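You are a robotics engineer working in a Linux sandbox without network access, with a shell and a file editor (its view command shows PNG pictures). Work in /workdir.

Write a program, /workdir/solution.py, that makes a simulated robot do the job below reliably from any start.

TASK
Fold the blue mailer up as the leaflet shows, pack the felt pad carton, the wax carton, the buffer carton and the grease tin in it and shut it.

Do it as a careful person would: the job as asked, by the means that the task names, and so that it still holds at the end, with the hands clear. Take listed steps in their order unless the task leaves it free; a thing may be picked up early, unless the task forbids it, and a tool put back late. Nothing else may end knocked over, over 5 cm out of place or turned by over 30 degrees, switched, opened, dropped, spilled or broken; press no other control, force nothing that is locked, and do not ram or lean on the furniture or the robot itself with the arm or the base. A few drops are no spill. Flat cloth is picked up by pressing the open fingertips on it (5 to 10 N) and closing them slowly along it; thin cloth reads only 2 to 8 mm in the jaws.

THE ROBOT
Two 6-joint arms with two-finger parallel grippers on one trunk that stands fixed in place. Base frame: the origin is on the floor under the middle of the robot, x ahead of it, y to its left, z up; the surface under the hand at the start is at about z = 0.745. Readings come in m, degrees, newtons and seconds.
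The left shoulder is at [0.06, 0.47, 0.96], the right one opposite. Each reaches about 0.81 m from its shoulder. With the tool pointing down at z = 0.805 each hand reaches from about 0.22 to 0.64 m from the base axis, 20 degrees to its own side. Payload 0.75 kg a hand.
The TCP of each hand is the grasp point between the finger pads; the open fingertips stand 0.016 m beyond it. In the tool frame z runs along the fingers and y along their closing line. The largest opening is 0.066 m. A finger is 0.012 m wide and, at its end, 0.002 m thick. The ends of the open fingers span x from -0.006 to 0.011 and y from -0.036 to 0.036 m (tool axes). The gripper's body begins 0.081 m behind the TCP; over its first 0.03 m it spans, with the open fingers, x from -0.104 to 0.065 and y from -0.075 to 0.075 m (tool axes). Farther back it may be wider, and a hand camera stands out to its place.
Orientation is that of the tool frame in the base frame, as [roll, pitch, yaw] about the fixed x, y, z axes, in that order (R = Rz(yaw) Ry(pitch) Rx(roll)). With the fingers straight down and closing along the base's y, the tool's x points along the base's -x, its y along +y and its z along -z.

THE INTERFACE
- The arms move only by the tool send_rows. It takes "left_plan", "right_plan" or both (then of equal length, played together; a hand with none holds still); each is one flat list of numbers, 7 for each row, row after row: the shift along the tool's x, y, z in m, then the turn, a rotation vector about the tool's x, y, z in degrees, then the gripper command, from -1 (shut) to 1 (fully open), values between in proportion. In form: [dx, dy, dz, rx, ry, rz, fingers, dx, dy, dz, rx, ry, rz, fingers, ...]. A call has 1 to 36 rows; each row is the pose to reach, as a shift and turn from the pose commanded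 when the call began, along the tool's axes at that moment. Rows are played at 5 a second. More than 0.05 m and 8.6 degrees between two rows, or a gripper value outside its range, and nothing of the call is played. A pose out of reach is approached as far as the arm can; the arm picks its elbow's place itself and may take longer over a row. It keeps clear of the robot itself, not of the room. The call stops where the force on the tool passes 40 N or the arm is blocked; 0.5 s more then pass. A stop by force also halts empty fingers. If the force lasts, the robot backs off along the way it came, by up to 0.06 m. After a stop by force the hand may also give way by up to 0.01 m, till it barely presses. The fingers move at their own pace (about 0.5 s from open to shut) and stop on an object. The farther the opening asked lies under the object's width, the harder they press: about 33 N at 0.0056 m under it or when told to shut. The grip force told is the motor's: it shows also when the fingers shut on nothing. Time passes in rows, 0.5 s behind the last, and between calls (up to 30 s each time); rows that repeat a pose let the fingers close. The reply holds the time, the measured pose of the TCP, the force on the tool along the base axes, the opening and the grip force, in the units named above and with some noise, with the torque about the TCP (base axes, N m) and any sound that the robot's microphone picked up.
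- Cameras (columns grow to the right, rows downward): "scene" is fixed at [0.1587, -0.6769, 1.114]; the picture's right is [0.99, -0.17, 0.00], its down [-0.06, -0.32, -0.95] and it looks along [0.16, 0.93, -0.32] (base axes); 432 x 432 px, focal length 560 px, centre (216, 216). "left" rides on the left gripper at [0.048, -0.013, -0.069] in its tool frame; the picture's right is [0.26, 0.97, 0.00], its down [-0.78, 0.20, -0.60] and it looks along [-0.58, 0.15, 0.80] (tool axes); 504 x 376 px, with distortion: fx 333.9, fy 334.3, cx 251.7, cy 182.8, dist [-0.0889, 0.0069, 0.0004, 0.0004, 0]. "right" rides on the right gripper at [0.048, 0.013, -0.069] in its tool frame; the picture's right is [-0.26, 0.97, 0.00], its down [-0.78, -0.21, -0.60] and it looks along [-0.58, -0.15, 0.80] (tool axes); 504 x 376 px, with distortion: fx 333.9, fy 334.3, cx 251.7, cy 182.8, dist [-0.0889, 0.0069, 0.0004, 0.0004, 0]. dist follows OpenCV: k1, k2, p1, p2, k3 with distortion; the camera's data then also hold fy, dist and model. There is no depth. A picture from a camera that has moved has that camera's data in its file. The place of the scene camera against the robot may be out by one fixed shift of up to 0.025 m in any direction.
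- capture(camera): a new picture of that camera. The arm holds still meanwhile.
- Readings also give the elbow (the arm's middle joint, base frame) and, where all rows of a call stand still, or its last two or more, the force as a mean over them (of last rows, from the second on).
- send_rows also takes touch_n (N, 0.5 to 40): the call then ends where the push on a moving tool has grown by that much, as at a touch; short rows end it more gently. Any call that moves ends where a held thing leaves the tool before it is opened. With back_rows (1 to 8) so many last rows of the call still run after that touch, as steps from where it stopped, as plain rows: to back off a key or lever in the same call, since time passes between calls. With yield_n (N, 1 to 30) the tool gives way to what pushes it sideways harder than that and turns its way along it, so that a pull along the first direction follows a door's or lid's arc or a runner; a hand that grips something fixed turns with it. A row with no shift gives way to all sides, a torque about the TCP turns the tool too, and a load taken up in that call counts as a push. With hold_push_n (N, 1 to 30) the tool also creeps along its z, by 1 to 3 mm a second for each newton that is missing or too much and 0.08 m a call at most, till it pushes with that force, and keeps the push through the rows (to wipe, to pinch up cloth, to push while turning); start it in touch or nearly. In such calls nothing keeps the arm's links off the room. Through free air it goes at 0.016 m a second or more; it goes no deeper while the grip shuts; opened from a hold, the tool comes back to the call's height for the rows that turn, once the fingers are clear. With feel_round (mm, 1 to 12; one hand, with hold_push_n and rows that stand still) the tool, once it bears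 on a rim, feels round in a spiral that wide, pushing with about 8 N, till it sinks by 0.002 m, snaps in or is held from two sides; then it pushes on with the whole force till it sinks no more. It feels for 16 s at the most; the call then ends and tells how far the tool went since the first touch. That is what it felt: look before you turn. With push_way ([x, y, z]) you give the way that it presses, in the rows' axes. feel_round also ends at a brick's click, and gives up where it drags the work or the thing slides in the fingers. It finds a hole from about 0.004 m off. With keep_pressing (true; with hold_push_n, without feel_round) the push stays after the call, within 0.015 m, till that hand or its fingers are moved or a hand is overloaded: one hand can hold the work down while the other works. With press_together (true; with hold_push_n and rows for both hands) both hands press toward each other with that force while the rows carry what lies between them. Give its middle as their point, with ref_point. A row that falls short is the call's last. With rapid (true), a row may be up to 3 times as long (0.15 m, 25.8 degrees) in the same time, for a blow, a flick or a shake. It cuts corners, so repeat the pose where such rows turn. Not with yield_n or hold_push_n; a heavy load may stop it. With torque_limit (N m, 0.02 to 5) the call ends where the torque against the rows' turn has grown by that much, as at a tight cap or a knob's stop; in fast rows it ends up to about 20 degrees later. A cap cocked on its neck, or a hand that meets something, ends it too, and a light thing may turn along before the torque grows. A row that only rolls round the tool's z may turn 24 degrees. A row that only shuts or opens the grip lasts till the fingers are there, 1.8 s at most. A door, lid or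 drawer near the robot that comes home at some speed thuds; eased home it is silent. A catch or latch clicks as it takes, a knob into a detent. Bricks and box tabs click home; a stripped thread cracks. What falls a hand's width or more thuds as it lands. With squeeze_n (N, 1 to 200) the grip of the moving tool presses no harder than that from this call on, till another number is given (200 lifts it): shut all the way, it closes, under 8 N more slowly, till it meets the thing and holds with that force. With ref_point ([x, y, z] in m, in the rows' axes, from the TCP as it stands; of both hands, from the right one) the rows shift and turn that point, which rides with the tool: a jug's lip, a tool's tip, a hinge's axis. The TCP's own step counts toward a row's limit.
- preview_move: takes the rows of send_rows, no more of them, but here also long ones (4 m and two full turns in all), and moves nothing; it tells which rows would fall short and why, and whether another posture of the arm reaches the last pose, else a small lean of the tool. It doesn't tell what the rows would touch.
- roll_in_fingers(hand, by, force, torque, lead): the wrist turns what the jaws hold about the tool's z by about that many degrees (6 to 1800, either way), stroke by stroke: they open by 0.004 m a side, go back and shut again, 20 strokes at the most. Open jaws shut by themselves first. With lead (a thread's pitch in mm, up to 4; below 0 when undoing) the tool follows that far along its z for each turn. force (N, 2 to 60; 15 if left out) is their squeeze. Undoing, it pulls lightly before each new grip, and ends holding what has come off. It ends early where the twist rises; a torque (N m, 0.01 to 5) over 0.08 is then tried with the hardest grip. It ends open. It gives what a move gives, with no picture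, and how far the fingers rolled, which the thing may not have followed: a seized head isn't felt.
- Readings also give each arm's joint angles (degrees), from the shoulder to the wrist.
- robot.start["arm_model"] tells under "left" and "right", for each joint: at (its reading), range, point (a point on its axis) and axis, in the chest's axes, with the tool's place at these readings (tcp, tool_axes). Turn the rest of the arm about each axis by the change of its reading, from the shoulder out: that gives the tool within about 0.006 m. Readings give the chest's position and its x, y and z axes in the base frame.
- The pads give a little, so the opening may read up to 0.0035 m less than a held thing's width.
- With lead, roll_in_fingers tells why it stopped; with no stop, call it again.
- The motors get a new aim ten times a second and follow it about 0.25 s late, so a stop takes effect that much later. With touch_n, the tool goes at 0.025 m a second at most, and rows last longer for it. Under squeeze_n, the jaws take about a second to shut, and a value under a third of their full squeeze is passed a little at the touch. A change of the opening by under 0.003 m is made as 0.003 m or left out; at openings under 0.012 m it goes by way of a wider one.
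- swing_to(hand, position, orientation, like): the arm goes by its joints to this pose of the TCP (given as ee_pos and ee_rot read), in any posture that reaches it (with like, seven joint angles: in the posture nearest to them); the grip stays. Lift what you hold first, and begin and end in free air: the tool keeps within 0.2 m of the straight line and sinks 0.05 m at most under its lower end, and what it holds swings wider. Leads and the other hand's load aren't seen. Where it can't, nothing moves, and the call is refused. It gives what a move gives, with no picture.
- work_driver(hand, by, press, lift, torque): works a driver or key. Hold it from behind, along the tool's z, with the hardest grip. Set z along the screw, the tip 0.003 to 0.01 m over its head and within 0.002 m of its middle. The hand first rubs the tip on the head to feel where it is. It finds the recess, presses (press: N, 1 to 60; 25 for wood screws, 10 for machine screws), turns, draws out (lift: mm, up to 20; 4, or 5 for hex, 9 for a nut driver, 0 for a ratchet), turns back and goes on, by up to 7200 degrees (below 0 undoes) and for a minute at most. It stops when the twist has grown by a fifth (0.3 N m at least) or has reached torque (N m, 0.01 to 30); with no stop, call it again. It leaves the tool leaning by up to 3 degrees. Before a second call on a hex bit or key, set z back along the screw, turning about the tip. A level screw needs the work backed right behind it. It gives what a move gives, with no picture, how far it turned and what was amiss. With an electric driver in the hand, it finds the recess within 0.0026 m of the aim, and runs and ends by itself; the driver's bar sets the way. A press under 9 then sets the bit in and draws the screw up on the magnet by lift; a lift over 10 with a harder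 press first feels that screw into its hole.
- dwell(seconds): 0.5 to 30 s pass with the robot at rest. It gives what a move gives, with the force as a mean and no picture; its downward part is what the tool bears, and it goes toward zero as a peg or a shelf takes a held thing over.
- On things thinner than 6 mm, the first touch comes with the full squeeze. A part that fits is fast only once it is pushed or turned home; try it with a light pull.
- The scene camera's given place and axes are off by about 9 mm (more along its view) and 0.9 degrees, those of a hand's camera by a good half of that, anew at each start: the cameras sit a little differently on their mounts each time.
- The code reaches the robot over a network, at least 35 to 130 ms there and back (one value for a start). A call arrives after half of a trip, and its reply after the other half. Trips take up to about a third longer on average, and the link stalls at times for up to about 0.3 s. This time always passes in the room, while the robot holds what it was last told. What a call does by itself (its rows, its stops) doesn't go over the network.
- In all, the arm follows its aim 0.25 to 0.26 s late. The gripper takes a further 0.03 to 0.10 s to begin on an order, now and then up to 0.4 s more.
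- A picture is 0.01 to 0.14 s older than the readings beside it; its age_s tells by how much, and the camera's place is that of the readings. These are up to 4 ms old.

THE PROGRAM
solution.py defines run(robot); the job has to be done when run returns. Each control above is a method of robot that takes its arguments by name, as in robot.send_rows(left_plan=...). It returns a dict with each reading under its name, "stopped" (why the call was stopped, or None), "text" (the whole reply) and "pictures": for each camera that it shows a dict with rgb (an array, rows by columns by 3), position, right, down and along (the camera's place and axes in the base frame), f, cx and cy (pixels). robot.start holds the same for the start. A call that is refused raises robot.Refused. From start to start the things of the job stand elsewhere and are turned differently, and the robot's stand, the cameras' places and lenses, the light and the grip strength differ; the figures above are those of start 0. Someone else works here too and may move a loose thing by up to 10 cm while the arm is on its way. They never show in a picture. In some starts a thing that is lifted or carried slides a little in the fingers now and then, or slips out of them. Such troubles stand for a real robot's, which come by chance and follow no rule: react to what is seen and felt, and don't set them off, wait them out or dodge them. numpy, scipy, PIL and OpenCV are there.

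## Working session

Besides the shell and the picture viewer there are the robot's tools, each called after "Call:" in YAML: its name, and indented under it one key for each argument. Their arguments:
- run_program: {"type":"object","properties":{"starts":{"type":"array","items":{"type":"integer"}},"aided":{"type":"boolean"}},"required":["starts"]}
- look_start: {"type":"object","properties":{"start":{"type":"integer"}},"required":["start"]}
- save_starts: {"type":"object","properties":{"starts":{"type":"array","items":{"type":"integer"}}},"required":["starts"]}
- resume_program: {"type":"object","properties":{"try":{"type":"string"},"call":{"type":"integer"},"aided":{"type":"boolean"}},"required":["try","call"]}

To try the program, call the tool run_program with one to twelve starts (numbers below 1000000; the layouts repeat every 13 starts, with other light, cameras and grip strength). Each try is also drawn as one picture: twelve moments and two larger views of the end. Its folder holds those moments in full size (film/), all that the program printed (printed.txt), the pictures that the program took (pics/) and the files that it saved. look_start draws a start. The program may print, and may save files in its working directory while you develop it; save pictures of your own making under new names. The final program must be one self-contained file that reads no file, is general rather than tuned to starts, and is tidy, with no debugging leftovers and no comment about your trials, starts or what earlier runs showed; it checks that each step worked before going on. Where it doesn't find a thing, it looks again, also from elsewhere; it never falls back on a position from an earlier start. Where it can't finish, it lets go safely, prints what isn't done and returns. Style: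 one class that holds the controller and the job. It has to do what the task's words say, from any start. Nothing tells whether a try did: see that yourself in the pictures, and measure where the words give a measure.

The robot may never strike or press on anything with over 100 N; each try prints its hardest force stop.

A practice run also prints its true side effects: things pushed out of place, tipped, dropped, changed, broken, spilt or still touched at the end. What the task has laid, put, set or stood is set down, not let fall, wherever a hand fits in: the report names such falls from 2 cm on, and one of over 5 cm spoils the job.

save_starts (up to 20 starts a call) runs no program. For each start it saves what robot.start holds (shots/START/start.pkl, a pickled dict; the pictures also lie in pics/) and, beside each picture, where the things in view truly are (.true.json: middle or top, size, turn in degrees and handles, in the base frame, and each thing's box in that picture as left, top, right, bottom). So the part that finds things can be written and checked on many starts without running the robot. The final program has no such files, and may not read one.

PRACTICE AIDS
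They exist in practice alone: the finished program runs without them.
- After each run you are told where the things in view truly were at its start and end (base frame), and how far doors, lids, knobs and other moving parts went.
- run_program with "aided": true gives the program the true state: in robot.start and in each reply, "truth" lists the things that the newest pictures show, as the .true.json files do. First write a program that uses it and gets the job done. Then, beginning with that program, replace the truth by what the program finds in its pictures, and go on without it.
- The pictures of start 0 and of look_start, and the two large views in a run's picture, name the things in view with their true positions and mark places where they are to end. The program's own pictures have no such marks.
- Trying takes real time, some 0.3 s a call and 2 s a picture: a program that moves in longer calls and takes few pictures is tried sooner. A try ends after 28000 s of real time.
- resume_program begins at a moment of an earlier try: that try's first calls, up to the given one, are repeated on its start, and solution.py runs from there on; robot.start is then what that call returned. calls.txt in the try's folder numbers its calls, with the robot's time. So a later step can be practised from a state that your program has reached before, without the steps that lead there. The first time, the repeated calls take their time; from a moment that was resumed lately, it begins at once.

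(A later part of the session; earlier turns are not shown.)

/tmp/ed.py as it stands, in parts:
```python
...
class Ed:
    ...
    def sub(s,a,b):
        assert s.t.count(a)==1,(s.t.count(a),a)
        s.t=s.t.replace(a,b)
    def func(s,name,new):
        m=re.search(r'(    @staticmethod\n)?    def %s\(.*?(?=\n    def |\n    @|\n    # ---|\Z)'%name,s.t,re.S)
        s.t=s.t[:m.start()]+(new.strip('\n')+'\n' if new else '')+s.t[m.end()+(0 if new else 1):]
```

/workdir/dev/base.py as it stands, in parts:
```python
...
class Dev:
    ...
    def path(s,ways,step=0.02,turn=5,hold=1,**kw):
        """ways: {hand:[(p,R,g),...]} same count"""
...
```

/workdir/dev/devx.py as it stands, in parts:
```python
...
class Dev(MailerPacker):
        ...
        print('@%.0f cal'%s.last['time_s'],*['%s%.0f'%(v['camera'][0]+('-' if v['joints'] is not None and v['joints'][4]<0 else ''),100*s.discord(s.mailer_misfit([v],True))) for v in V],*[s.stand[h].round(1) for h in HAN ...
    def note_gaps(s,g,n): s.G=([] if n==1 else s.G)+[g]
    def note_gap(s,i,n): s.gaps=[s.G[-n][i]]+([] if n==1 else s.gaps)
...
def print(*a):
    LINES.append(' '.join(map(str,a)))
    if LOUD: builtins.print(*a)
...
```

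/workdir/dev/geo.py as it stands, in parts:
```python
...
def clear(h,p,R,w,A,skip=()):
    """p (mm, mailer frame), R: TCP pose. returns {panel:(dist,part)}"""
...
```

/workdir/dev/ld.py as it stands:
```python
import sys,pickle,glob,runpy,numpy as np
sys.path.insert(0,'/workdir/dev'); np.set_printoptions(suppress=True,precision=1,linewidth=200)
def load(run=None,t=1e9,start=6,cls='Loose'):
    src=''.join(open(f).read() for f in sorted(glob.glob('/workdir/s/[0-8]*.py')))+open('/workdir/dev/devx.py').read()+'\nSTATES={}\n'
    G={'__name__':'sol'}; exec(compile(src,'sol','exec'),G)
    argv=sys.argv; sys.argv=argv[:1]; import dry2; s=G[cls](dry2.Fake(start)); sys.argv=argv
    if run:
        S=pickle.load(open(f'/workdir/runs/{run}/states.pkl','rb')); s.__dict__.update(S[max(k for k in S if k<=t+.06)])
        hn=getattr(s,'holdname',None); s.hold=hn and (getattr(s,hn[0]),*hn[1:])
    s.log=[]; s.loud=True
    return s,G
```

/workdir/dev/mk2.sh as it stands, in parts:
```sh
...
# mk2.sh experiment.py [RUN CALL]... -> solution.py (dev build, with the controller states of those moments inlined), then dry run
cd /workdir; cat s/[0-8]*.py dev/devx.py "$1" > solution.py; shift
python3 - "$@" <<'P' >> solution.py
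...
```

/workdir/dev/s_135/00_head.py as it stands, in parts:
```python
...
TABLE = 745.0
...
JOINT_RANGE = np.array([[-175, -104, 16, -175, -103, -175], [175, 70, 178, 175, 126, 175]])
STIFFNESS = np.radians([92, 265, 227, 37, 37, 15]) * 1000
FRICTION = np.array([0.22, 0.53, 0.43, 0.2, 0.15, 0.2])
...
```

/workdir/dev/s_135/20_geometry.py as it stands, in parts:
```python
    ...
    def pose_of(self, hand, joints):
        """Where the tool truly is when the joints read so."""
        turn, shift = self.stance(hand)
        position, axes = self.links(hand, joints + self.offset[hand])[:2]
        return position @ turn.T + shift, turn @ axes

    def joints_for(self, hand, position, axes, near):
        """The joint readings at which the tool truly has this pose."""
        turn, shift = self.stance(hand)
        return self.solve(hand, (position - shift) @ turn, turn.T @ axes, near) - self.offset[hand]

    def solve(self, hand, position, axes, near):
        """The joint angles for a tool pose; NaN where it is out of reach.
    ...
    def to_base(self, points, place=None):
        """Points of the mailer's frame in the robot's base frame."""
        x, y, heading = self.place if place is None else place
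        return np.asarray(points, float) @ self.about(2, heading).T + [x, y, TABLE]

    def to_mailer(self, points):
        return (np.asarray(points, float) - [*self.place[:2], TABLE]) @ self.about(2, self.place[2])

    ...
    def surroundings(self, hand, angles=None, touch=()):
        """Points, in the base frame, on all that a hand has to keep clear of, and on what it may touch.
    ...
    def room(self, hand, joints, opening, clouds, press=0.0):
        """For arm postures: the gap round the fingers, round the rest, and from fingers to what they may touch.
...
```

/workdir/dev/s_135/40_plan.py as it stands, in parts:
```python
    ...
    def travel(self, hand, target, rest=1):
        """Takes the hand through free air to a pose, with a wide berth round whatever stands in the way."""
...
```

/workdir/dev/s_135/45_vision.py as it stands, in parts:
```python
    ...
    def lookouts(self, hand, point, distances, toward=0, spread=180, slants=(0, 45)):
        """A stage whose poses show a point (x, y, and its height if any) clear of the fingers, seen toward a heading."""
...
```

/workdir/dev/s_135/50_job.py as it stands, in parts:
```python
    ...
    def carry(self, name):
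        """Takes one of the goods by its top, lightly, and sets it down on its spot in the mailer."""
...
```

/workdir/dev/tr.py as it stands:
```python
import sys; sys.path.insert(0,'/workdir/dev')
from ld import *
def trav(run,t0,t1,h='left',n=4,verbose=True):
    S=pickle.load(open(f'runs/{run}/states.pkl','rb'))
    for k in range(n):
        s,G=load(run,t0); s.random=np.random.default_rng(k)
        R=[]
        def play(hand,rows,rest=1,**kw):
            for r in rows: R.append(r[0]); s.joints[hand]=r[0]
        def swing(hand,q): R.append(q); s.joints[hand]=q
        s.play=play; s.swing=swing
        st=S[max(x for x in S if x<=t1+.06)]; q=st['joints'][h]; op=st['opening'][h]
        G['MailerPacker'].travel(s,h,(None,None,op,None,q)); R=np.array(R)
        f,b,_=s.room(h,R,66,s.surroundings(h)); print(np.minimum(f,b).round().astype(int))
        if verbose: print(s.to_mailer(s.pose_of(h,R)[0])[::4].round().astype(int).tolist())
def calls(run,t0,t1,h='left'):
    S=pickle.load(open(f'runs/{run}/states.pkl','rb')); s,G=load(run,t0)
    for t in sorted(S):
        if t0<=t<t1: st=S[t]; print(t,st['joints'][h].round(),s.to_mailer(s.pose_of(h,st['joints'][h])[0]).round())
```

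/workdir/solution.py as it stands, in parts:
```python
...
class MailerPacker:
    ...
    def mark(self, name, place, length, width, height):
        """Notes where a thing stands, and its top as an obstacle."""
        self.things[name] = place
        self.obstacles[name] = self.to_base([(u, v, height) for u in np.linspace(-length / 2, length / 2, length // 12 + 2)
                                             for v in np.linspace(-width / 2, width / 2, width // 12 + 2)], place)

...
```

```bash
cd /workdir && sed -n 128,140p runs/134_start105/trace.txt && cat > /tmp/c1.py <<'E'
import sys; sys.path.insert(0,'/workdir/dev')
from ld import *
import json
for n in ('679','671'):
    pass
for k in range(8):
    s,G=load('134_start105',1094); s.random=np.random.default_rng(k); s.loud=k==0
    s.place=np.array([360,33,13.]); s.angles['lid']=0
    s.mark('board',np.array([479,-256,-11.]),*G['BOARD'])
    for (n,g),p in zip(G['GOODS'].items(),((573,-286),(507,-266),(444,-245),(365,-262))): s.mark(n,np.array([*p,79.]),*g[:2],27)
    R=[]
    def play(hand,rows,rest=1,**kw):
        for r in rows: R.append(r[0]); s.joints[hand]=r[0]; s.opening[hand]=r[1]
    def swing(hand,q): R.append(q); s.joints[hand]=q
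    s.play=play; s.swing=swing; s.settle=lambda h:None
    def approach(h,t):
        R.clear(); G['MailerPacker'].travel(s,h,t); Q=np.array(R)
        f,b,_=s.room(h,Q,42,s.surroundings(h)); P,A=s.pose_of(h,Q)
        print(np.minimum(f,b).round().astype(int)); print(s.to_mailer(P)[::2].round().astype(int).tolist()); raise KeyError
    s.approach=approach; s.is_unmoved=lambda *a:True; s.view=lambda *a:None
    try: s.carry('felt pad carton')
    except KeyError: pass
E
python3 /tmp/c1.py
```

```text
@1036.2 stood l -11,87,71 e 1,1,2 F -2,15,7 w65.9  M433,60,26 lwt=58 low=90 lfe=90 lbe=90
@1040.5 rolled l -10,89,23 e 2,-2,3 F 1,8,4 w27.0  M434,58,25 liw=61 lwt=99
@1041.9 pinch l -10,89,23 e 2,-2,3 F 1,8,5 w25.6  liw=65 lwt=95
@1051.9 sq22 rock6 l -8,95,22 e 3,5,-1 F -1,15,9 w8.6  M436,57,25 liw=100 lwt=81
@1066 obs44 0.13 436,58,25 e-0,1,0 bw=89 low=90 lwt=81 liw=99
== 12 felt pad carton packed @1066
@1074 obs45 0.10 356,38,14 e2,-2,0
@1082 obs46 0.09 350,39,15 e1,-1,1
@1086 board [ 507. -284.  156.] end -484 boar[2. 1.] felt[8. 2.]
carry r q5 60 cost 54 gap 34 9 40 22 16 8 8 8 16 16 | 51/15/-0 -0/15/0 -0/15/0 -0/15/0 liw:f 10 lwt:f 10
@1091 patch 8482 1.0 [70. 43.]
@1096.5 pinch r 152,-415,18 e 3,1,1 F -5,0,2 w41.0  M349,40,14 liw=98 bw=89
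@1111 obs47 0.06 350,39,16 e1,-1,2
choose r q5 91 cost 26 gap 35 10 40 23 16 8 8 8 16 17 | -114/15/0 -0/15/0 -0/15/0 -0/15/0 liw:f 10 lwt:f 10
[98 71 43 52 65 45 46 72 98 98 98 98 82 43 33 20 23]
[[149, -311, 146], [156, -224, 205], [143, -136, 272], [109, -55, 345], [55, 16, 423], [-16, 68, 504], [3, 82, 371], [4, 73, 241], [-10, 42, 121]]
[98 78 68 47 56 37 30 47 70 94 98 88 57 38 42 31 23]
[[143, -332, 132], [150, -246, 184], [139, -159, 242], [108, -76, 305], [59, -2, 373], [-6, 58, 445], [-1, 65, 325], [-11, 54, 212], [-10, 42, 121]]
[98 71 47 34 64 69 59 66 54 34 31 29 38 38 36 26 23]
[[145, -332, 132], [161, -243, 186], [156, -151, 250], [129, -63, 324], [96, -12, 351], [47, 27, 304], [-6, 56, 262], [-5, 52, 191], [-10, 42, 121]]
[98 98 98 98 98 77 47 34 36 36 42 55 54 59 34 23]
[[147, -334, 147], [158, -257, 265], [143, -201, 325], [111, -119, 315], [66, -42, 306], [10, 28, 296], [-57, 89, 287], [-22, 62, 176]]
[89 64 41 66 77 51 72 65 56 55 56 49 41 53 33 23]
[[143, -312, 149], [139, -229, 211], [115, -149, 277], [73, -77, 345], [28, 6, 329], [-32, 83, 314], [-57, 110, 279], [-22, 69, 171]]
[94 70 98 98 97 68 54 53 53 53 54 46 42 22 23]
[[151, -310, 173], [148, -225, 289], [116, -158, 341], [77, -106, 325], [33, -59, 311], [-15, -18, 298], [-8, 13, 224], [-10, 42, 121]]
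[98 88 66 70 58 44 44 46 46 56 66 64 49 35 23]
[[146, -313, 151], [148, -230, 217], [129, -150, 290], [98, -89, 325], [32, -6, 315], [-49, 65, 309], [-60, 84, 242], [-10, 42, 121]]
[98 98 94 72 63 68 69 48 53 58 62 68 76 57 35 37 24 23]
[[143, -335, 135], [151, -261, 201], [141, -187, 272], [113, -119, 347], [76, -75, 335], [34, -36, 324], [-10, -2, 315], [-6, 18, 250], [-7, 37, 164]]
```

```bash
cd /workdir && for d in runs/135_* runs/125_* runs/119_*; do echo "$(basename $d): $(grep -v 'folded, packed' $d/printed.txt | cut -c1-110 | tr '\n' '|')"; done; for d in runs/134_*; do echo "$(basename $d): $(grep -B3 TROUBLE $d/trace.txt | grep -v '^@\|TROUBLE\|^--' | cut -c1-110 | tr '\n' '|')"; done
```

```text
135_start100: sliding: the left arm was stopped: stopped in row 5 (left hand): the force on the tool passed its limit at 40 |
135_start101: right side locked: the right arm was stopped: out of reach|felt pad carton carried: the mailer has been moved|felt pad carton packed: the left arm was stopped: out of reach|felt pad carton packed: the mailer is not made out|felt pad carton packed: the mailer is not made out|felt pad carton packed: the mailer is not made out|the right hand could not draw back: the right arm cannot follow its way|Not done (the outcome cannot be seen): felt pad carton packed, wax carton packed, buffer carton packed, grease|
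135_start102: 
135_start91: sliding: the left arm was stopped: stopped in row 4 (left hand): the force on the tool passed its limit at 40 |
135_start92: blank laid out: the left arm was stopped: stopped in row 12 (left hand): the force on the tool passed its limi|
135_start93: sliding: the left arm was stopped: stopped in row 5 (left hand): the force on the tool passed its limit at 40 |
135_start94: 
135_start95: 
135_start96: 
135_start97: sliding: the left arm was stopped: stopped in row 6 (left hand): the force on the tool passed its limit at 40 |
135_start98: 
135_start99: 
125_start44: sliding: the left arm was stopped: stopped in row 4 (left hand): the force on the tool passed its limit at 40 |sliding: the left arm was stopped: stopped in row 4 (left hand): the force on the tool passed its limit at 40 |
125_start45: 
125_start46: 
125_start47: felt pad carton carried: the felt pad carton has been moved|
119_start36: 
119_start48: 
134_start105: 
134_start106: 
134_start107: 
134_start108: wax carton carried: the wax carton has been moved|
134_start109: 
134_start110: sliding: the left arm was stopped: stopped in row 6 (left hand): the force on the tool passed its limit at 40 |blank laid out: the mailer is not made out|sliding: the left arm was stopped: stopped in row 4 (left hand): the force on the tool passed its limit at 40 |felt pad carton carried: the right arm was stopped: stopped in row 5 (right hand): the held thing left the too|
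134_start61: 
134_start77: 
```

```bash
cd /workdir && cat runs/135_start92/printed.txt; awk '$2<330' runs/135_start92/calls.txt | grep -n swing | head -30; python3 dev/tp.py 135_start92 60 260 s 6 .6
```

```text
blank laid out: the left arm was stopped: stopped in row 12 (left hand): the force on the tool passed its limit at 40 N (the readings are from after the stop) (hand on the other arm); the commanded pose is now the measured one
The mailer is folded, packed and shut.
112:112 183.3 s swing_to
119:119 200.4 s swing_to
120:120 201.2 s swing_to
121:121 202.0 s swing_to
123:123 204.5 s swing_to
124:124 205.3 s swing_to
127:127 208.8 s swing_to
149:149 258.2 s swing_to
173:173 322.1 s swing_to
7
```

View /tmp/a.png

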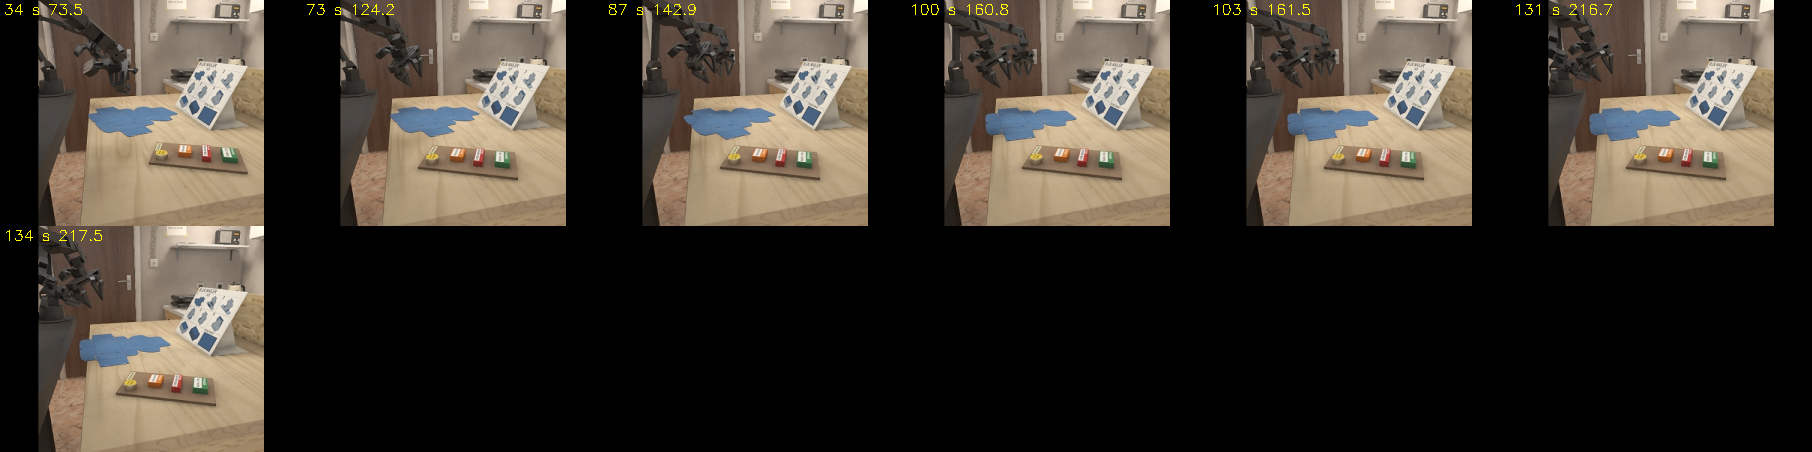

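```bash
cd /workdir && awk '$1>=96 && $1<=135' runs/135_start92/calls.txt | tr '\n' ';'; echo; ls runs/135_start92/pics | grep png | sort -n | sed -n 28,52p | tr '\n' ' '; python3 dev/tp.py 135_start92 158 218 slr 5 .7; sed -n 1,17p s/45_vision.py; sed -n 40,48p s/45_vision.py
```

```text
96 153.2 s send_rows;97 156.6 s send_rows;98 158.0 s send_rows;99 160.8 s send_rows;100 160.8 s capture;101 160.9 s capture;102 161.0 s capture;103 161.5 s capture;104 164.9 s send_rows;105 164.9 s capture;106 169.1 s send_rows;107 172.9 s send_rows;108 176.6 s send_rows;109 178.8 s send_rows;110 178.8 s capture;111 182.1 s send_rows;112 183.3 s swing_to;113 186.9 s send_rows;114 186.9 s capture;115 193.2 s send_rows;116 195.6 s send_rows;117 195.6 s capture;118 199.7 s send_rows;119 200.4 s swing_to;120 201.2 s swing_to;121 202.0 s swing_to;122 203.7 s send_rows;123 204.5 s swing_to;124 205.3 s swing_to;125 206.4 s send_rows;126 208.0 s send_rows;127 208.8 s swing_to;128 212.9 s send_rows;129 215.1 s send_rows;130 216.7 s send_rows;131 216.7 s capture;132 216.8 s capture;133 216.9 s capture;134 217.5 s capture;135 221.1 s send_rows;
092_right.png 106_scene.png 107_left.png 108_right.png 121_scene.png 122_left.png 123_right.png 124_scene.png 126_left.png 132_left.png 137_left.png 141_left.png 157_scene.png 158_left.png 159_right.png 160_scene.png 166_left.png 169_left.png 175_left.png 180_left.png 182_left.png 186_left.png 191_left.png 193_scene.png 195_right.png 12
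    # ---- seeing ----

    def view(self, camera, data=None):
        """A picture with its lens, and its camera's given pose: in the tool's frame for a camera on a hand."""
        data = data or self.robot.capture(camera=camera)["pictures"][camera]
        position, axes = np.array(data["position"]) * 1000, np.c_[data["right"], data["down"], data["along"]]
        if camera in HANDS:
            origin, frame = self.read_pose(camera)
            position, axes = (position - origin) @ frame, frame.T @ axes
        rgb = cv2.GaussianBlur(data["rgb"].astype("f"), (0, 0), 1.0)
        if camera not in self.balance:
            self.find_balance(camera, rgb)
        return dict(camera=camera, pose=(position, axes), joints=self.read_joints(camera) if camera in HANDS else None,
                    rgb=rgb * self.balance.get(camera, np.float32(1)), dist=np.array(data.get("dist", [0.0] * 5)),
                    lens=np.array([[data["f"], 0, data["cx"]], [0, data.get("fy", data["f"]), data["cy"]], [0, 0, 1]]))

    @staticmethod
    def camera_pose(self, view):
        position, axes = view["pose"]
        error = self.mount[view["camera"]]
        position, axes = position + error[:3], axes @ Rotation.from_rotvec(error[3:], degrees=True).as_matrix()
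        if view["joints"] is None:
            return position, axes
        origin, frame = self.pose_of(view["camera"], view["joints"])
        return origin + frame @ position, frame @ axes
```

View /tmp/a.png

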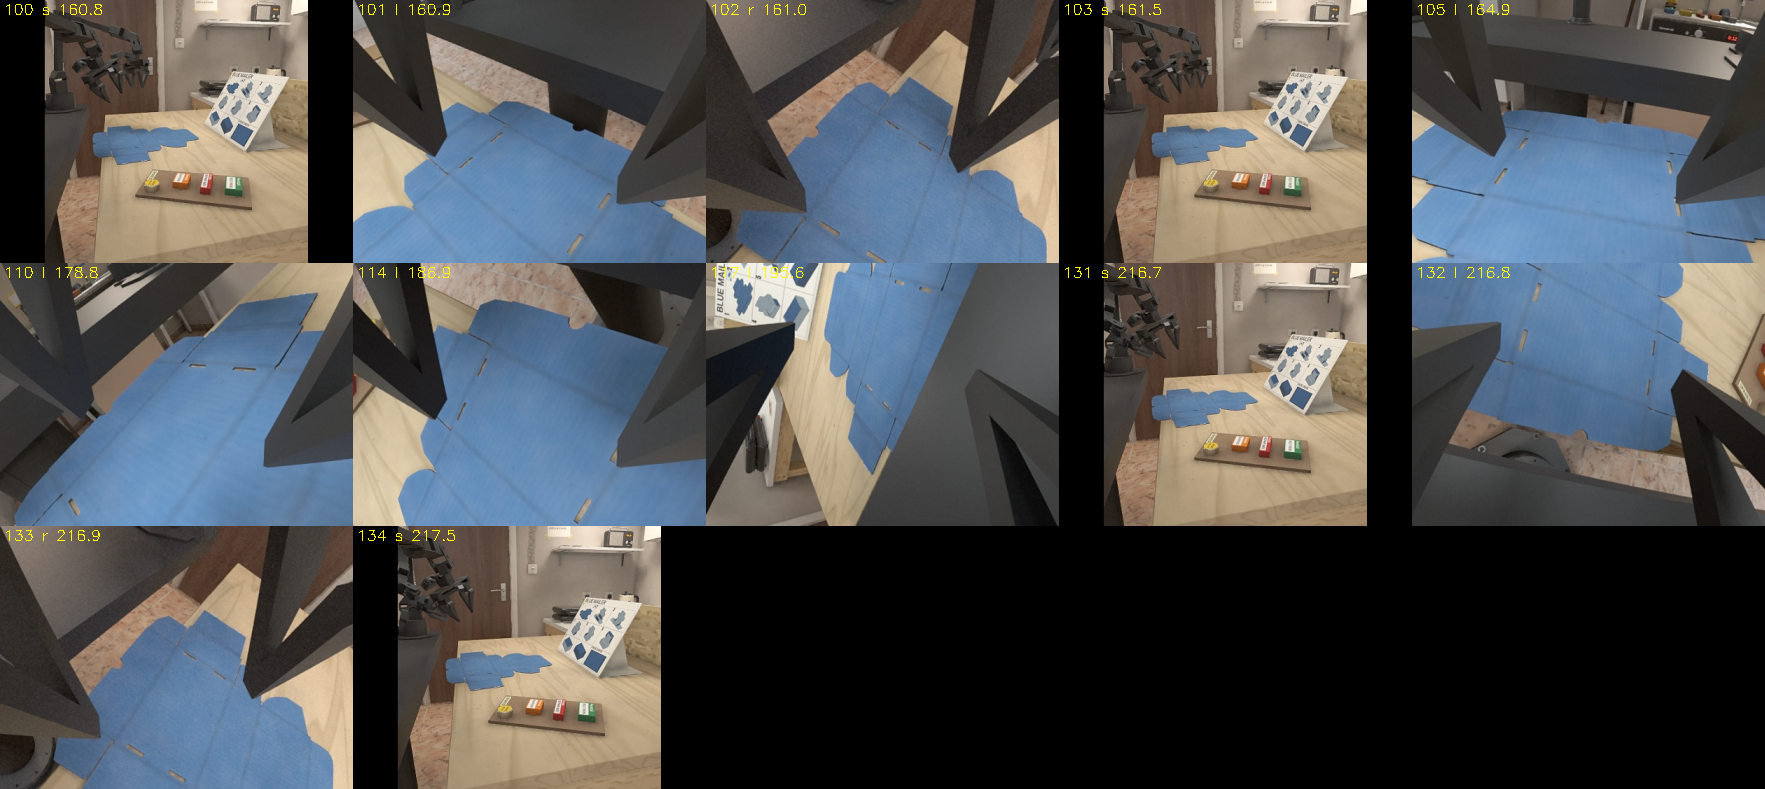

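```bash
cd /workdir && cat > /tmp/c2.py <<'E'
import sys; sys.path.insert(0,'/workdir/dev')
from ld import *
import json
s,G=load('134_start105',200)
d='runs/135_start92/pics/'
def tool(f,h):
    J=json.load(open(d+f+'.json')); p=np.array(J['position'])*1000; A=np.c_[J['right'],J['down'],J['along']]
    J0=json.load(open(d+f'000_{h}.json'))
    e,l=s.eye[h]; R=A@l.T; return p-R@e,R
for f,h in (('123_right','right'),('159_right','right'),('122_left','left'),('126_left','left'),('132_left','left'),('137_left','left'),('141_left','left'),('158_left','left')):
    p,R=tool(f,h); print(f,p.round(),R[:,2].round(2),s.solve(h,p,R,1).round(),s.solve(h,p,R,-1).round())
E
python3 /tmp/c2.py
```

```text
123_right [313.  27. 958.] [ 0.2  0.2 -1. ] [ 66.  32.  64.  -9.  69. -67.] [ 66.  32.  64. 171. -69. 113.]
159_right [304.   7. 985.] [ 0.2  0.2 -1. ] [ 66.  27.  68.  -8.  71. -68.] [ 66.  27.  68. 172. -71. 112.]
122_left [415. 273. 964.] [ 0.  -0.2 -1. ] [  24.    8.   99.   10.   68. -128.] [  24.    8.   99. -170.  -68.   52.]
126_left [489. 181. 893.] [-0.3 -0.  -0.9] [  30.   52.   41.   11.  103. -148.] [  30.   52.   41. -169. -103.   32.]
132_left [453. 152. 843.] [-0.5 -0.2 -0.8] [ 30.  54.  51.  23.  96. 149.] [  30.   54.   51. -157.  -96.  -31.]
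137_left [285. 258. 900.] [ 0.6 -0.1 -0.8] [ 63. -11. 146. -65.  35. -34.] [ 63. -11. 146. 115. -35. 146.]
141_left [ 98.  95. 946.] [ 0.9 -0.1 -0.5] [ 111.   17.  112.  -60.   83. -131.] [111.  17. 112. 120. -83.  49.]
158_left [218. 263. 947.] [ 0.8 -0.1 -0.6] [ 89. -20. 150. -63.  60. -37.] [ 89. -20. 150. 117. -60. 143.]
```

```bash
cd /workdir && cat > /tmp/c3.py <<'E'
import sys; sys.path.insert(0,'/workdir/dev')
from ld import *
s,G=load('134_start105',200); s.place=np.array([330,160,5.]); s.angles={k:0. for k in s.angles}
JR=G['JOINT_RANGE']; h='left'
s.joints['right']=np.array([66,32,64,-9,69,-67.]); s.opening={'left':66,'right':66}
stage=s.lookouts(h,s.to_base([20,0,0])[:2],(220,280,350,430),slants=(0,55))
J=np.vstack([s.joints_for(h,stage['position'],stage['axes'],w) for w in (1,-1)])
J=J[((J>JR[0]+15)&(J<JR[1]-15)).all(1)&(np.abs(J[:,4])>20)&(np.abs(J[:,3])<125)]
J=s.random.permutation(J)[:800]; J=J[np.minimum(*s.room(h,J,66,s.surroundings(h))[:2])>60]
print(len(J),(J[:,4]<0).sum())
P=s.pose_of(h,J)[0]; print(np.percentile(P,[0,5,50,95,100],axis=0))
J=J[np.argsort(P[:,1])]
for q in [*J[:10],*J[J[:,4]<0][:10]]:
    s.joints[h]=np.array([111,17,112,-60,83,-131.]); R=[]
    def play(hand,rows,rest=1,**kw):
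        for r in rows: R.append(r[0]); s.joints[hand]=r[0]
    def swing(hand,q): R.append(q); s.joints[hand]=q
    s.play=play; s.swing=swing
    G['MailerPacker'].travel(s,h,(None,None,66,None,q)); Q=np.array(R)
    f,b,_=s.room(h,Q,66,(s.surroundings(h,touch=None))); print(q.round(),np.minimum(f,b).round().astype(int))
E
python3 /tmp/c3.py
```

```text
255 33
[[  75.1  134.6  827. ]
 [ 287.2  188.8  845.5]
 [ 377.4  263.8  918. ]
 [ 469.3  397.2 1060.1]
 [ 548.2  441.4 1086.1]]
[120.   8. 126. 116. -81.  63.] [78 80 86 98 98 98 98 93 93 97 98 98 98 98 98 98 98 98 98 98 97 87 78 72]
[ 120.    8.  126.  -64.   78. -117.] [74 73 72]
[ 30.  32.  60.  27.  94. 107.] [25 10  7  7 19 27 77 95 87 70 58 42 29 27 20 15 14 23 28 41 50 64]
[ 27.  43.  45.  27. 100. 136.] [52 27 16  8  4  7  8  2 31 42 46 80 76 66 57 43 32 31 23 34 50 37 42 57 67 95]
[32. 28. 91. 29. 70. 81.] [64 58 54 45 39 35 34 35 38 45 40 15 -5 -6 -6 -5  1  2 -4 -2 15 32 64]
[30. 45. 65. 27. 99. 28.] [ 53  30  24  15   3  -4 -11 -12  -5   9  22  43  23  57  83  73  52  53  44  35  26  23  34  40  42  42  49  63]
[ 25.  47.  67.  30.  86. 154.] [44 40 21  7  7 11  5 14 18  9 -3  4 15 22 39 55 54 51 42 43 81 81 86 83 84 86 98 98]
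[ 32.  49.  59.  20. 106. -13.] [ 58  42  19  10   2  -5  -5   1  -9 -11  -9 -11   7  23  45  63  47  37  40  37  35  33  28  31  33  43  58  80]
[22. 47. 71. 40. 92. 74.] [42 36 17 11 10 12 11  8 27 28 32 24 43 39 44 54 49 46 39 54 49 55 55 52 65 73 97 83]
[ 25.  39.  67.  26.  84. 156.] [59 46 39 43 46 48 37 22 20 38 56 74 61 37 14 -2 -1 -8 -4 -6 -4  4 19 31 49 82 98]
[120.   8. 126. 116. -81.  63.] [69 64 67 79 98 98 98 98 98 98 98 98 98 98 98 98 98 98 98 88 79 72]
[  21.   15.  122. -122.  -46.  -82.] [61 54 40 31 29 25 22 21 17 13 11 20 22 20 22 26 29 50 50 65 79 85 91 98]
[  30.  -12.  144. -119.  -34. -153.] [52 42 51 54 53 54 48 42 42 38 37 40 46 51 56 53 49 57 57 63 70 75 74 74]
[  19.   10.  140.  -89.  -44. -149.] [61 55 49 44 49 54 51 51 47 39 31 30 31 33 35 37 40 42 56 68 63 58 53 56 66 66 63 66 69 70]
[  13.   25.  115. -117.  -62. -104.] [51 29 16 13 13  9 21 26 41 41 53 51 50 48 49 51 54 58 63 76 81 81 81 80 78 78 78 80]
[  17.   11.  138.  -91.  -45. -133.] [47 50 43 49 47 40 31 23 22 30 28 26 25 23 32 36 45 47 58 58 62 74 75 73 75]
[  13.   19.  125. -108.  -53. -102.] [57 39 20 13 11 11 17 26 33 32 29 36 36 41 54 57 67 80 93 93 91 87 84 83 84]
[  17.   12.  133. -105.  -37.  -46.] [53 48 56 57 45 45 47 49 52 53 48 43 44 47 43 47 52 55 57 56 58 62 63 71 75 77 77 69 69 69 67 65]
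[  16.   15.  129. -123.  -53.  124.] [51 37 29 30 29 42 40 51 50 48 40 31 22 22 36 31 21 22 42 42 47 50 74 87 92 90]
[  10.   17.  113. -123.  -69. -111.] [71 75 72 64 53 41 28 15 15 14 11 19 22 20 14 37 37 41 47 50 59 79 76 80 92 98 98]
```

```bash
cd /workdir && cat dev/audit.py; cat dev/final.py; cat dev/ed.py; nproc
```

```text
import sys,time,re; sys.path.insert(0,'/workdir/dev')
from tr import *
from scipy.spatial.transform import Rotation
seen=set()
def audit(run):
    T=open(f'runs/{run}/trace.txt').read(); st=[(int(i),float(t)) for i,t in re.findall(r'== (-?\d+) .*@(\d+)',T)]
    for i,t in st:
        if i<0 or i>20: continue
        s,G=load(run,t+(4 if i==0 else .5)); s.loud=False
        def note(hand,way,gaps,cost):
            fn=sys._getframe(3).f_code.co_name
            if len(way)>1: seen.add(fn)
            for k in range(len(way)-1):
                a,b=way[k],way[k+1]; sa,sb=s.stg[k],s.stg[k+1]
                if fn=='carry' and k==2: continue
                sh=np.linspace(0,1,9)[1:-1]; rv=Rotation.from_matrix(a[1].T@b[1]).as_rotvec()
                worst=(99,None)
                for x in sh:
                    p=a[0]+x*(b[0]-a[0]); R=a[1]@Rotation.from_rotvec(x*rv).as_matrix(); q=s.joints_for(hand,p,R,a[4])
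                    A={**s.angles,**(sa['angles'] or {})}; B={**s.angles,**(sb['angles'] or {})}; M={n:A[n]+x*(B[n]-A[n]) for n in A}
                    tc=None if sa['touch'] is None or sb['touch'] is None else [*sa['touch'],*sb['touch']]
                    f,bo,_=s.room(hand,q[None],a[2]+x*(b[2]-a[2]),s.surroundings(hand,M,tc)); g=min(f[0]+5,bo[0])
                    if g<worst[0]: worst=(g,(p,R,a[2]+x*(b[2]-a[2])),dict(angles=M,touch=tc or ()))
                if worst[0]<9 and worst[0]<min(gaps[k],gaps[k+1])-2: print(run,i,fn,hand,'leg',k,'%.0f %.0f %.0f'%(gaps[k],worst[0],gaps[k+1]),s.worst(hand,worst[1],worst[2]))
        s.note=note
        try:
            for j,step in enumerate(s.steps(),-2):
                for _ in range(2 if i>1 else 4):
                    if j==i and not step[1]():
                        step[2]()
                        if i<2: s.angles['left %s ear'%('back','front')[i]]=14*(not step[1]())
        except Exception as e: print(run,i,'ERR',repr(e)[:80])
for r in sys.argv[1:]: audit(r)
print(sorted(seen))
import glob,re
src=''.join(open(f).read() for f in sorted(glob.glob('/workdir/s/[0-8]*.py')))
src=re.sub(r'(?m)^ *self\.(show|note\w*)\(.*\)\n','',src)
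src=src.replace('    def note(self, *what):\n        pass\n','')
src=re.sub(r'\n{3,}(?=    )','\n\n',src).rstrip()+'\n\n\ndef run(robot):\n    MailerPacker(robot).run()\n'
compile(src,'s','exec'); open('/workdir/solution.py','w').write(src); print(src.count('\n'),'lines')
import re
class Ed:
    def __init__(s,p): s.p='/workdir/'+p; s.t=open(s.p).read()
    def __enter__(s): return s
    def __exit__(s,e,*a):
        if not e: open(s.p,'w').write(s.t)
    def sub(s,a,b):
        assert s.t.count(a)==1,(s.t.count(a),a)
        s.t=s.t.replace(a,b)
    def func(s,name,new):
        m=re.search(r'(    @staticmethod\n)?    def %s\(.*?(?=\n    def |\n    @|\n    # ---|\Z)'%name,s.t,re.S)
        s.t=s.t[:m.start()]+(new.strip('\n')+'\n' if new else '')+s.t[m.end()+(0 if new else 1):]
2
```

```bash
cd /workdir && cat > /tmp/e1.py <<'E'
import sys; sys.path.insert(0,'/workdir/dev')
from ed import Ed
with Ed('s/40_plan.py') as e:
    e.func('travel','''
    def find_route(self, hand, ends, opening, spread):
        """Postures that lead from one to another with a wide berth round things, picked from random ones so widely spread.

        Returns by how much the route falls short of the least berth, and the route.
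        """
        clouds = self.surroundings(hand)

        def gap(joints):
            fingers, body, _ = self.room(hand, joints, max(opening, self.opening[hand]), clouds)
            tips, tools = self.pose_of(hand, joints)
            height = tips[:, 2] + 16 * tools[:, 2, 2] - opening / 2 * np.abs(tools[:, 2, 1]) - TABLE
            return np.min([fingers - 35 * bool(self.carried), body, height - 75 * bool(self.carried)], 0)

        shares = self.random.uniform(-0.1, 1.1, (300, 1))
        nodes = ends[0] + shares * (ends[1] - ends[0]) + spread * self.random.normal(size=(300, 6)) * [15, 15, 15, 20, 20, 30]
        tips, tools = self.pose_of(hand, ends)
        backed = [self.joints_for(hand, tips - out * tools[..., 2] + [0, 0, up], tools, ends)
                  for out, up in ((40, 0), (0, 40), (60, 60), (120, 0), (0, 140))]
        nodes = np.vstack([*backed, nodes - [0, 15 * spread, 0, 0, 0, 0]])
        nodes = nodes[((nodes > JOINT_RANGE[0] + 5) & (nodes < JOINT_RANGE[1] - 5)).all(1) & (np.abs(nodes[:, 4]) > 15)]
        nodes = np.vstack([ends, nodes[gap(nodes) > 25]])
        lengths = np.linalg.norm((nodes[:, None] - nodes[None]) * JOINT_WEIGHTS, axis=-1) + 5
        lengths += (600 if self.carried else 60) * (nodes[:, None, 4] * nodes[:, 4] < 0)
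        allowed, lacks, routes = np.r_[gap(ends) - 2, np.full(len(nodes) - 2, 45)], {}, []
        while len(lacks) < 600:
            parents = dijkstra(lengths, False, 1, return_predecessors=True)[1]
            route = [0]
            while route[-1] != 1:
                route.append(parents[route[-1]])
            legs = [leg for leg in zip(route, route[1:]) if leg not in lacks]
            for a, b in legs:
                gaps = gap(self.between(nodes[a], nodes[b]))
                steps = np.arange(len(gaps))
                asked = np.minimum(allowed[a] + steps, allowed[b] + steps[::-1])
                needed, wished = (max((np.minimum(asked, most) - gaps).max(), 0) for most in (20, 45))
                lengths[a, b] = lengths[b, a] = lengths[a, b] + 100 * needed + 4 * wished
                lacks[a, b] = lacks[b, a] = needed
            routes.append((lengths[route[:-1], route[1:]].sum(), route))
            if not legs:
                break
        route = min(routes)[1]
        return max(lacks[leg] for leg in zip(route, route[1:])), nodes[route]

    @staticmethod
    def between(a, b):
        """Postures at short steps from one to another."""
        return np.linspace(a, b, int(np.abs((b - a) * JOINT_WEIGHTS).max() / 4) + 2)

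    def travel(self, hand, target, rest=1):
        """Takes the hand through free air to a pose, round whatever stands in the way."""
        opening, ends, routes, rows = target[2], np.array([self.joints[hand], target[4]]), [], []
        for spread in (1, 1.6, 2.2):
            routes.append(self.find_route(hand, ends, opening, spread))
            if routes[-1][0] < 6:
                break
        lack, route = min(routes, key=lambda found: found[0])
        self.note_route(hand, [found[0] for found in routes])
        if lack > 20:
            raise RuntimeError(f"the {hand} arm finds no clear way")
        for a, b in zip(route, route[1:]):
            for joints in self.between(a, b)[:0:-2][::-1]:
                if abs(joints[4]) > 8 or a[4] * b[4] > 0:
                    if joints[4] * (rows[-1][0] if rows else self.joints[hand])[4] < 0:
                        self.play(hand, rows, 0)
                        self.swing(hand, joints)
                        rows = []
                    rows.append((joints, opening, np.zeros(3)))
        self.play(hand, rows, rest)
''')
with Ed('s/00_head.py') as e:
    e.sub("STIFFNESS =","JOINT_WEIGHTS = np.array([2, 2, 1.5, 1, 1, 0.7])\nSTIFFNESS =")
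with Ed('dev/devx.py') as e:
    e.sub("    def note_gaps(s,g,n)","    def note_route(s,h,L):\n        s.routes=[*getattr(s,'routes',[]),(sys._getframe(3).f_code.co_name if sys._getframe(2).f_code.co_name in('approach','park','look_from','touch_table') else '',sys._getframe(2).f_code.co_name,h,np.round(L))]\n        if len(L)>1: print('route',*s.routes[-1])\n    def note_gaps(s,g,n)")
E
python3 /tmp/e1.py && sed -i 's/s.loud=k==0/s.loud=False/' /tmp/c1.py && python3 /tmp/c3.py 2>&1 | cut -c1-150 | head -50
```

```text
255 33
[[  75.1  134.6  827. ]
 [ 287.2  188.8  845.5]
 [ 377.4  263.8  918. ]
 [ 469.3  397.2 1060.1]
 [ 548.2  441.4 1086.1]]
[120.   8. 126. 116. -81.  63.] [78 80 86 98 98 98 98 93 93 97 98 98 98 98 98 98 98 98 98 98 97 87 78 72]
[ 120.    8.  126.  -64.   78. -117.] [74 73 72]
route  <module> left [15.  0.]
[ 30.  32.  60.  27.  94. 107.] [64 64 56 50 65 63 46 34 45 60 59 76 76 57 32 29 32 33 37 53 58 69 79 94 98 98 98 98 98 98 98 98]
route  <module> left [11.  0.]
[ 27.  43.  45.  27. 100. 136.] [80 92 98 98 98 92 47 58 64 67 79 90 96 96 94 83 66 54 65 69 64 62 82 66 51 58 69 67 71 96]
[32. 28. 91. 29. 70. 81.] [44 38 18 14 15 18 18 24 39 44 38 30 43 58 54 55 53 61 66 79 66 45 52 57 64]
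route  <module> left [36. 15.  1.]
[30. 45. 65. 27. 99. 28.] [52 31 31 19 24 33 39 46 50 48 43 38 33 33 34 35 37 39 36 29 19 38 50 48 61 62 57 50 63]
route  <module> left [39. 31.  3.]
[ 25.  47.  67.  30.  86. 154.] [98 98 98 98 98 98 98 94 74 50 30 18 25 28 26 31 41 51 60 91 88 87 78 59 47 49 45 57 70 79 79 83 79 92 98 98]
route  <module> left [36. 24.  0.]
[ 32.  49.  59.  20. 106. -13.] [63 57 46 48 50 57 59 65 86 79 62 42 27 30 55 77 98 98 98 98 98 98 98 98 98 98 98 96 91 87 87 92 98]
route  <module> left [28. 15.  7.]
[22. 47. 71. 40. 92. 74.] [61 46 28 17 13 13 20 26 31 35 34 36 36 34 33 47 43 39 46 39 49 53 47 68 61 87 91 77 79 87 92 87 83]
route  <module> left [19. 19.  0.]
[ 25.  39.  67.  26.  84. 156.] [70 62 54 63 66 72 79 87 97 98 98 98 98 98 98 98 98 98 98 98 98 98 98 98 98 98 98 98 98 98 98 98 98 98 98 98 98]
[120.   8. 126. 116. -81.  63.] [59 50 51 57 56 48 47 51 59 70 83 98 98 98 98 98 97 79 92 80 77 71]
[  21.   15.  122. -122.  -46.  -82.] [53 36 32 33 34 28 25 23 22 26 33 30 34 36 45 51 55 64 64 76 91 97 98]
[  30.  -12.  144. -119.  -34. -153.] [59 48 40 39 41 39 26 25 25 26 26 27 41 41 50 57 63 64 74 74]
[  19.   10.  140.  -89.  -44. -149.] [51 52 62 72 74 66 56 48 41 35 39 39 36 32 29 32 37 41 55 55 60 64 67 69 70]
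route  <module> left [7. 7. 0.]
[  13.   25.  115. -117.  -62. -104.] [83 98 98 98 94 87 83 86 84 84 79 64 61 71 76 69 72 79 98 98 98 98 98 98 98 98 98 98 98 98 98 98 80]
[  17.   11.  138.  -91.  -45. -133.] [64 66 59 57 58 57 61 50 35 29 23 28 34 35 36 50 64 76 69 61 59 63 63 66 69 72 75]
[  13.   19.  125. -108.  -53. -102.] [60 51 38 41 45 51 30 36 30 31 37 34 31 30 28 28 28 58 58 69 79 81 87 86 85 84]
[  17.   12.  133. -105.  -37.  -46.] [43 34 34 46 46 38 43 32 27 28 30 33 36 39 41 32 31 31 31 35 45 45 49 53 56 62 65]
route  <module> left [7. 8. 0.]
[  16.   15.  129. -123.  -53.  124.] [76 66 71 75 79 82 83 98 98 98 98 98 98 98 98 98 98 79 65 67 58 64 87 98 98 98 98 98 98 98 76 65 63 66 86 98 90]
[  10.   17.  113. -123.  -69. -111.] [60 45 26 21 25 31 29 34 33 24 31 32 29 24 20 20 24 29 35 45 55 65 79 94 98 98]
```

```bash
cd /workdir && grep -n "find_route\|note_route" s/*.py dev/devx.py | head && cmp solution.py dev/clean_135.py && echo "solution is still v135" && cat dev/dry2.py | head -70
```

```text
s/40_plan.py:63:    def find_route(self, hand, ends, opening, spread):
s/40_plan.py:115:            routes.append(self.find_route(hand, ends, opening, spread))
s/40_plan.py:119:        self.note_route(hand, [found[0] for found in routes])
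dev/devx.py:47:    def note_route(s,h,L):
solution is still v135
import sys,pickle,runpy,os,glob,time; sys.path.insert(0,'/workdir/dev')
from kin import *
class Fake:
    class Refused(Exception): pass
    def __init__(s,n):
        s.start=pickle.load(open(f'/workdir/shots/{n}/start.pkl','rb'))
        if len(sys.argv)>2: s.start.update(pickle.load(open(glob.glob(f'/workdir/runs/{sys.argv[2]}/log.pkl' if '_' in sys.argv[2] else f'/workdir/runs/{int(sys.argv[2]):03d}_*/log.pkl')[0],'rb'))[-1][1])
        s.start['truth']=None; s.s=dict(s.start); s.c={h:[np.array(s.s[h+'_ee_pos']),RPY(s.s[h+'_ee_rot'])] for h in SH}; s.g={h:s.s[h+'_width']/.033-1 for h in SH}; s.rows=0
    def rep(s):
        for h in SH: s.s[h+'_ee_pos']=list(s.c[h][0]); s.s[h+'_ee_rot']=list(toRPY(s.c[h][1])); s.s[h+'_width']=(s.g[h]+1)*.033
        if hasattr(s,'owner'):
            for h in SH: s.s[h+'_joint angles']=list(np.insert(s.owner.joints[h],2,0))
        return dict(s.s,stopped=None,text='')
    def swing_to(s,hand,position,orientation,like=None): s.c[hand]=[np.array(position),RPY(orientation)]; return s.rep()
    def send_rows(s,left_plan=None,right_plan=None,**k):
        for h,pl in (('left',left_plan),('right',right_plan)):
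            if pl is None: continue
            a=np.array(pl).reshape(-1,7); assert len(a)<=36 and np.isfinite(a).all(); b=np.vstack([np.zeros(7),a]); assert np.linalg.norm(np.diff(b[:,:3],axis=0),axis=1).max()<=.05*(3 if k.get('rapid') else 1)
            r=Rot.from_rotvec(b[:,3:6],degrees=True); assert np.degrees((r[:-1].inv()*r[1:]).magnitude()).max()<8.6*(3 if k.get('rapid') else 1); assert abs(a[:,6]).max()<=1
            s.dv=max(getattr(s,'dv',0),np.linalg.norm(np.diff(b[:,3:6],axis=0),axis=1).max())
            p,R=s.c[h]; s.c[h]=[p+R@a[-1,:3],R@Rot.from_rotvec(a[-1,3:6],degrees=True).as_matrix()]; s.g[h]=a[-1,6]; s.rows+=len(a)+2.5
        return s.rep()
    def capture(s,camera): return {**s.rep(),'pictures':s.start['pictures']}
    def dwell(s,seconds): return s.rep()
if __name__=='__main__':
    os.chdir('/tmp'); t=time.time(); f=Fake(int(sys.argv[1])); runpy.run_path('/workdir/solution.py')['run'](f)
    print('dry ok: robot %.0f s, cpu %.1f s, max rotvec step %.1f'%(f.rows/5,time.time()-t,getattr(f,'dv',0)))
```

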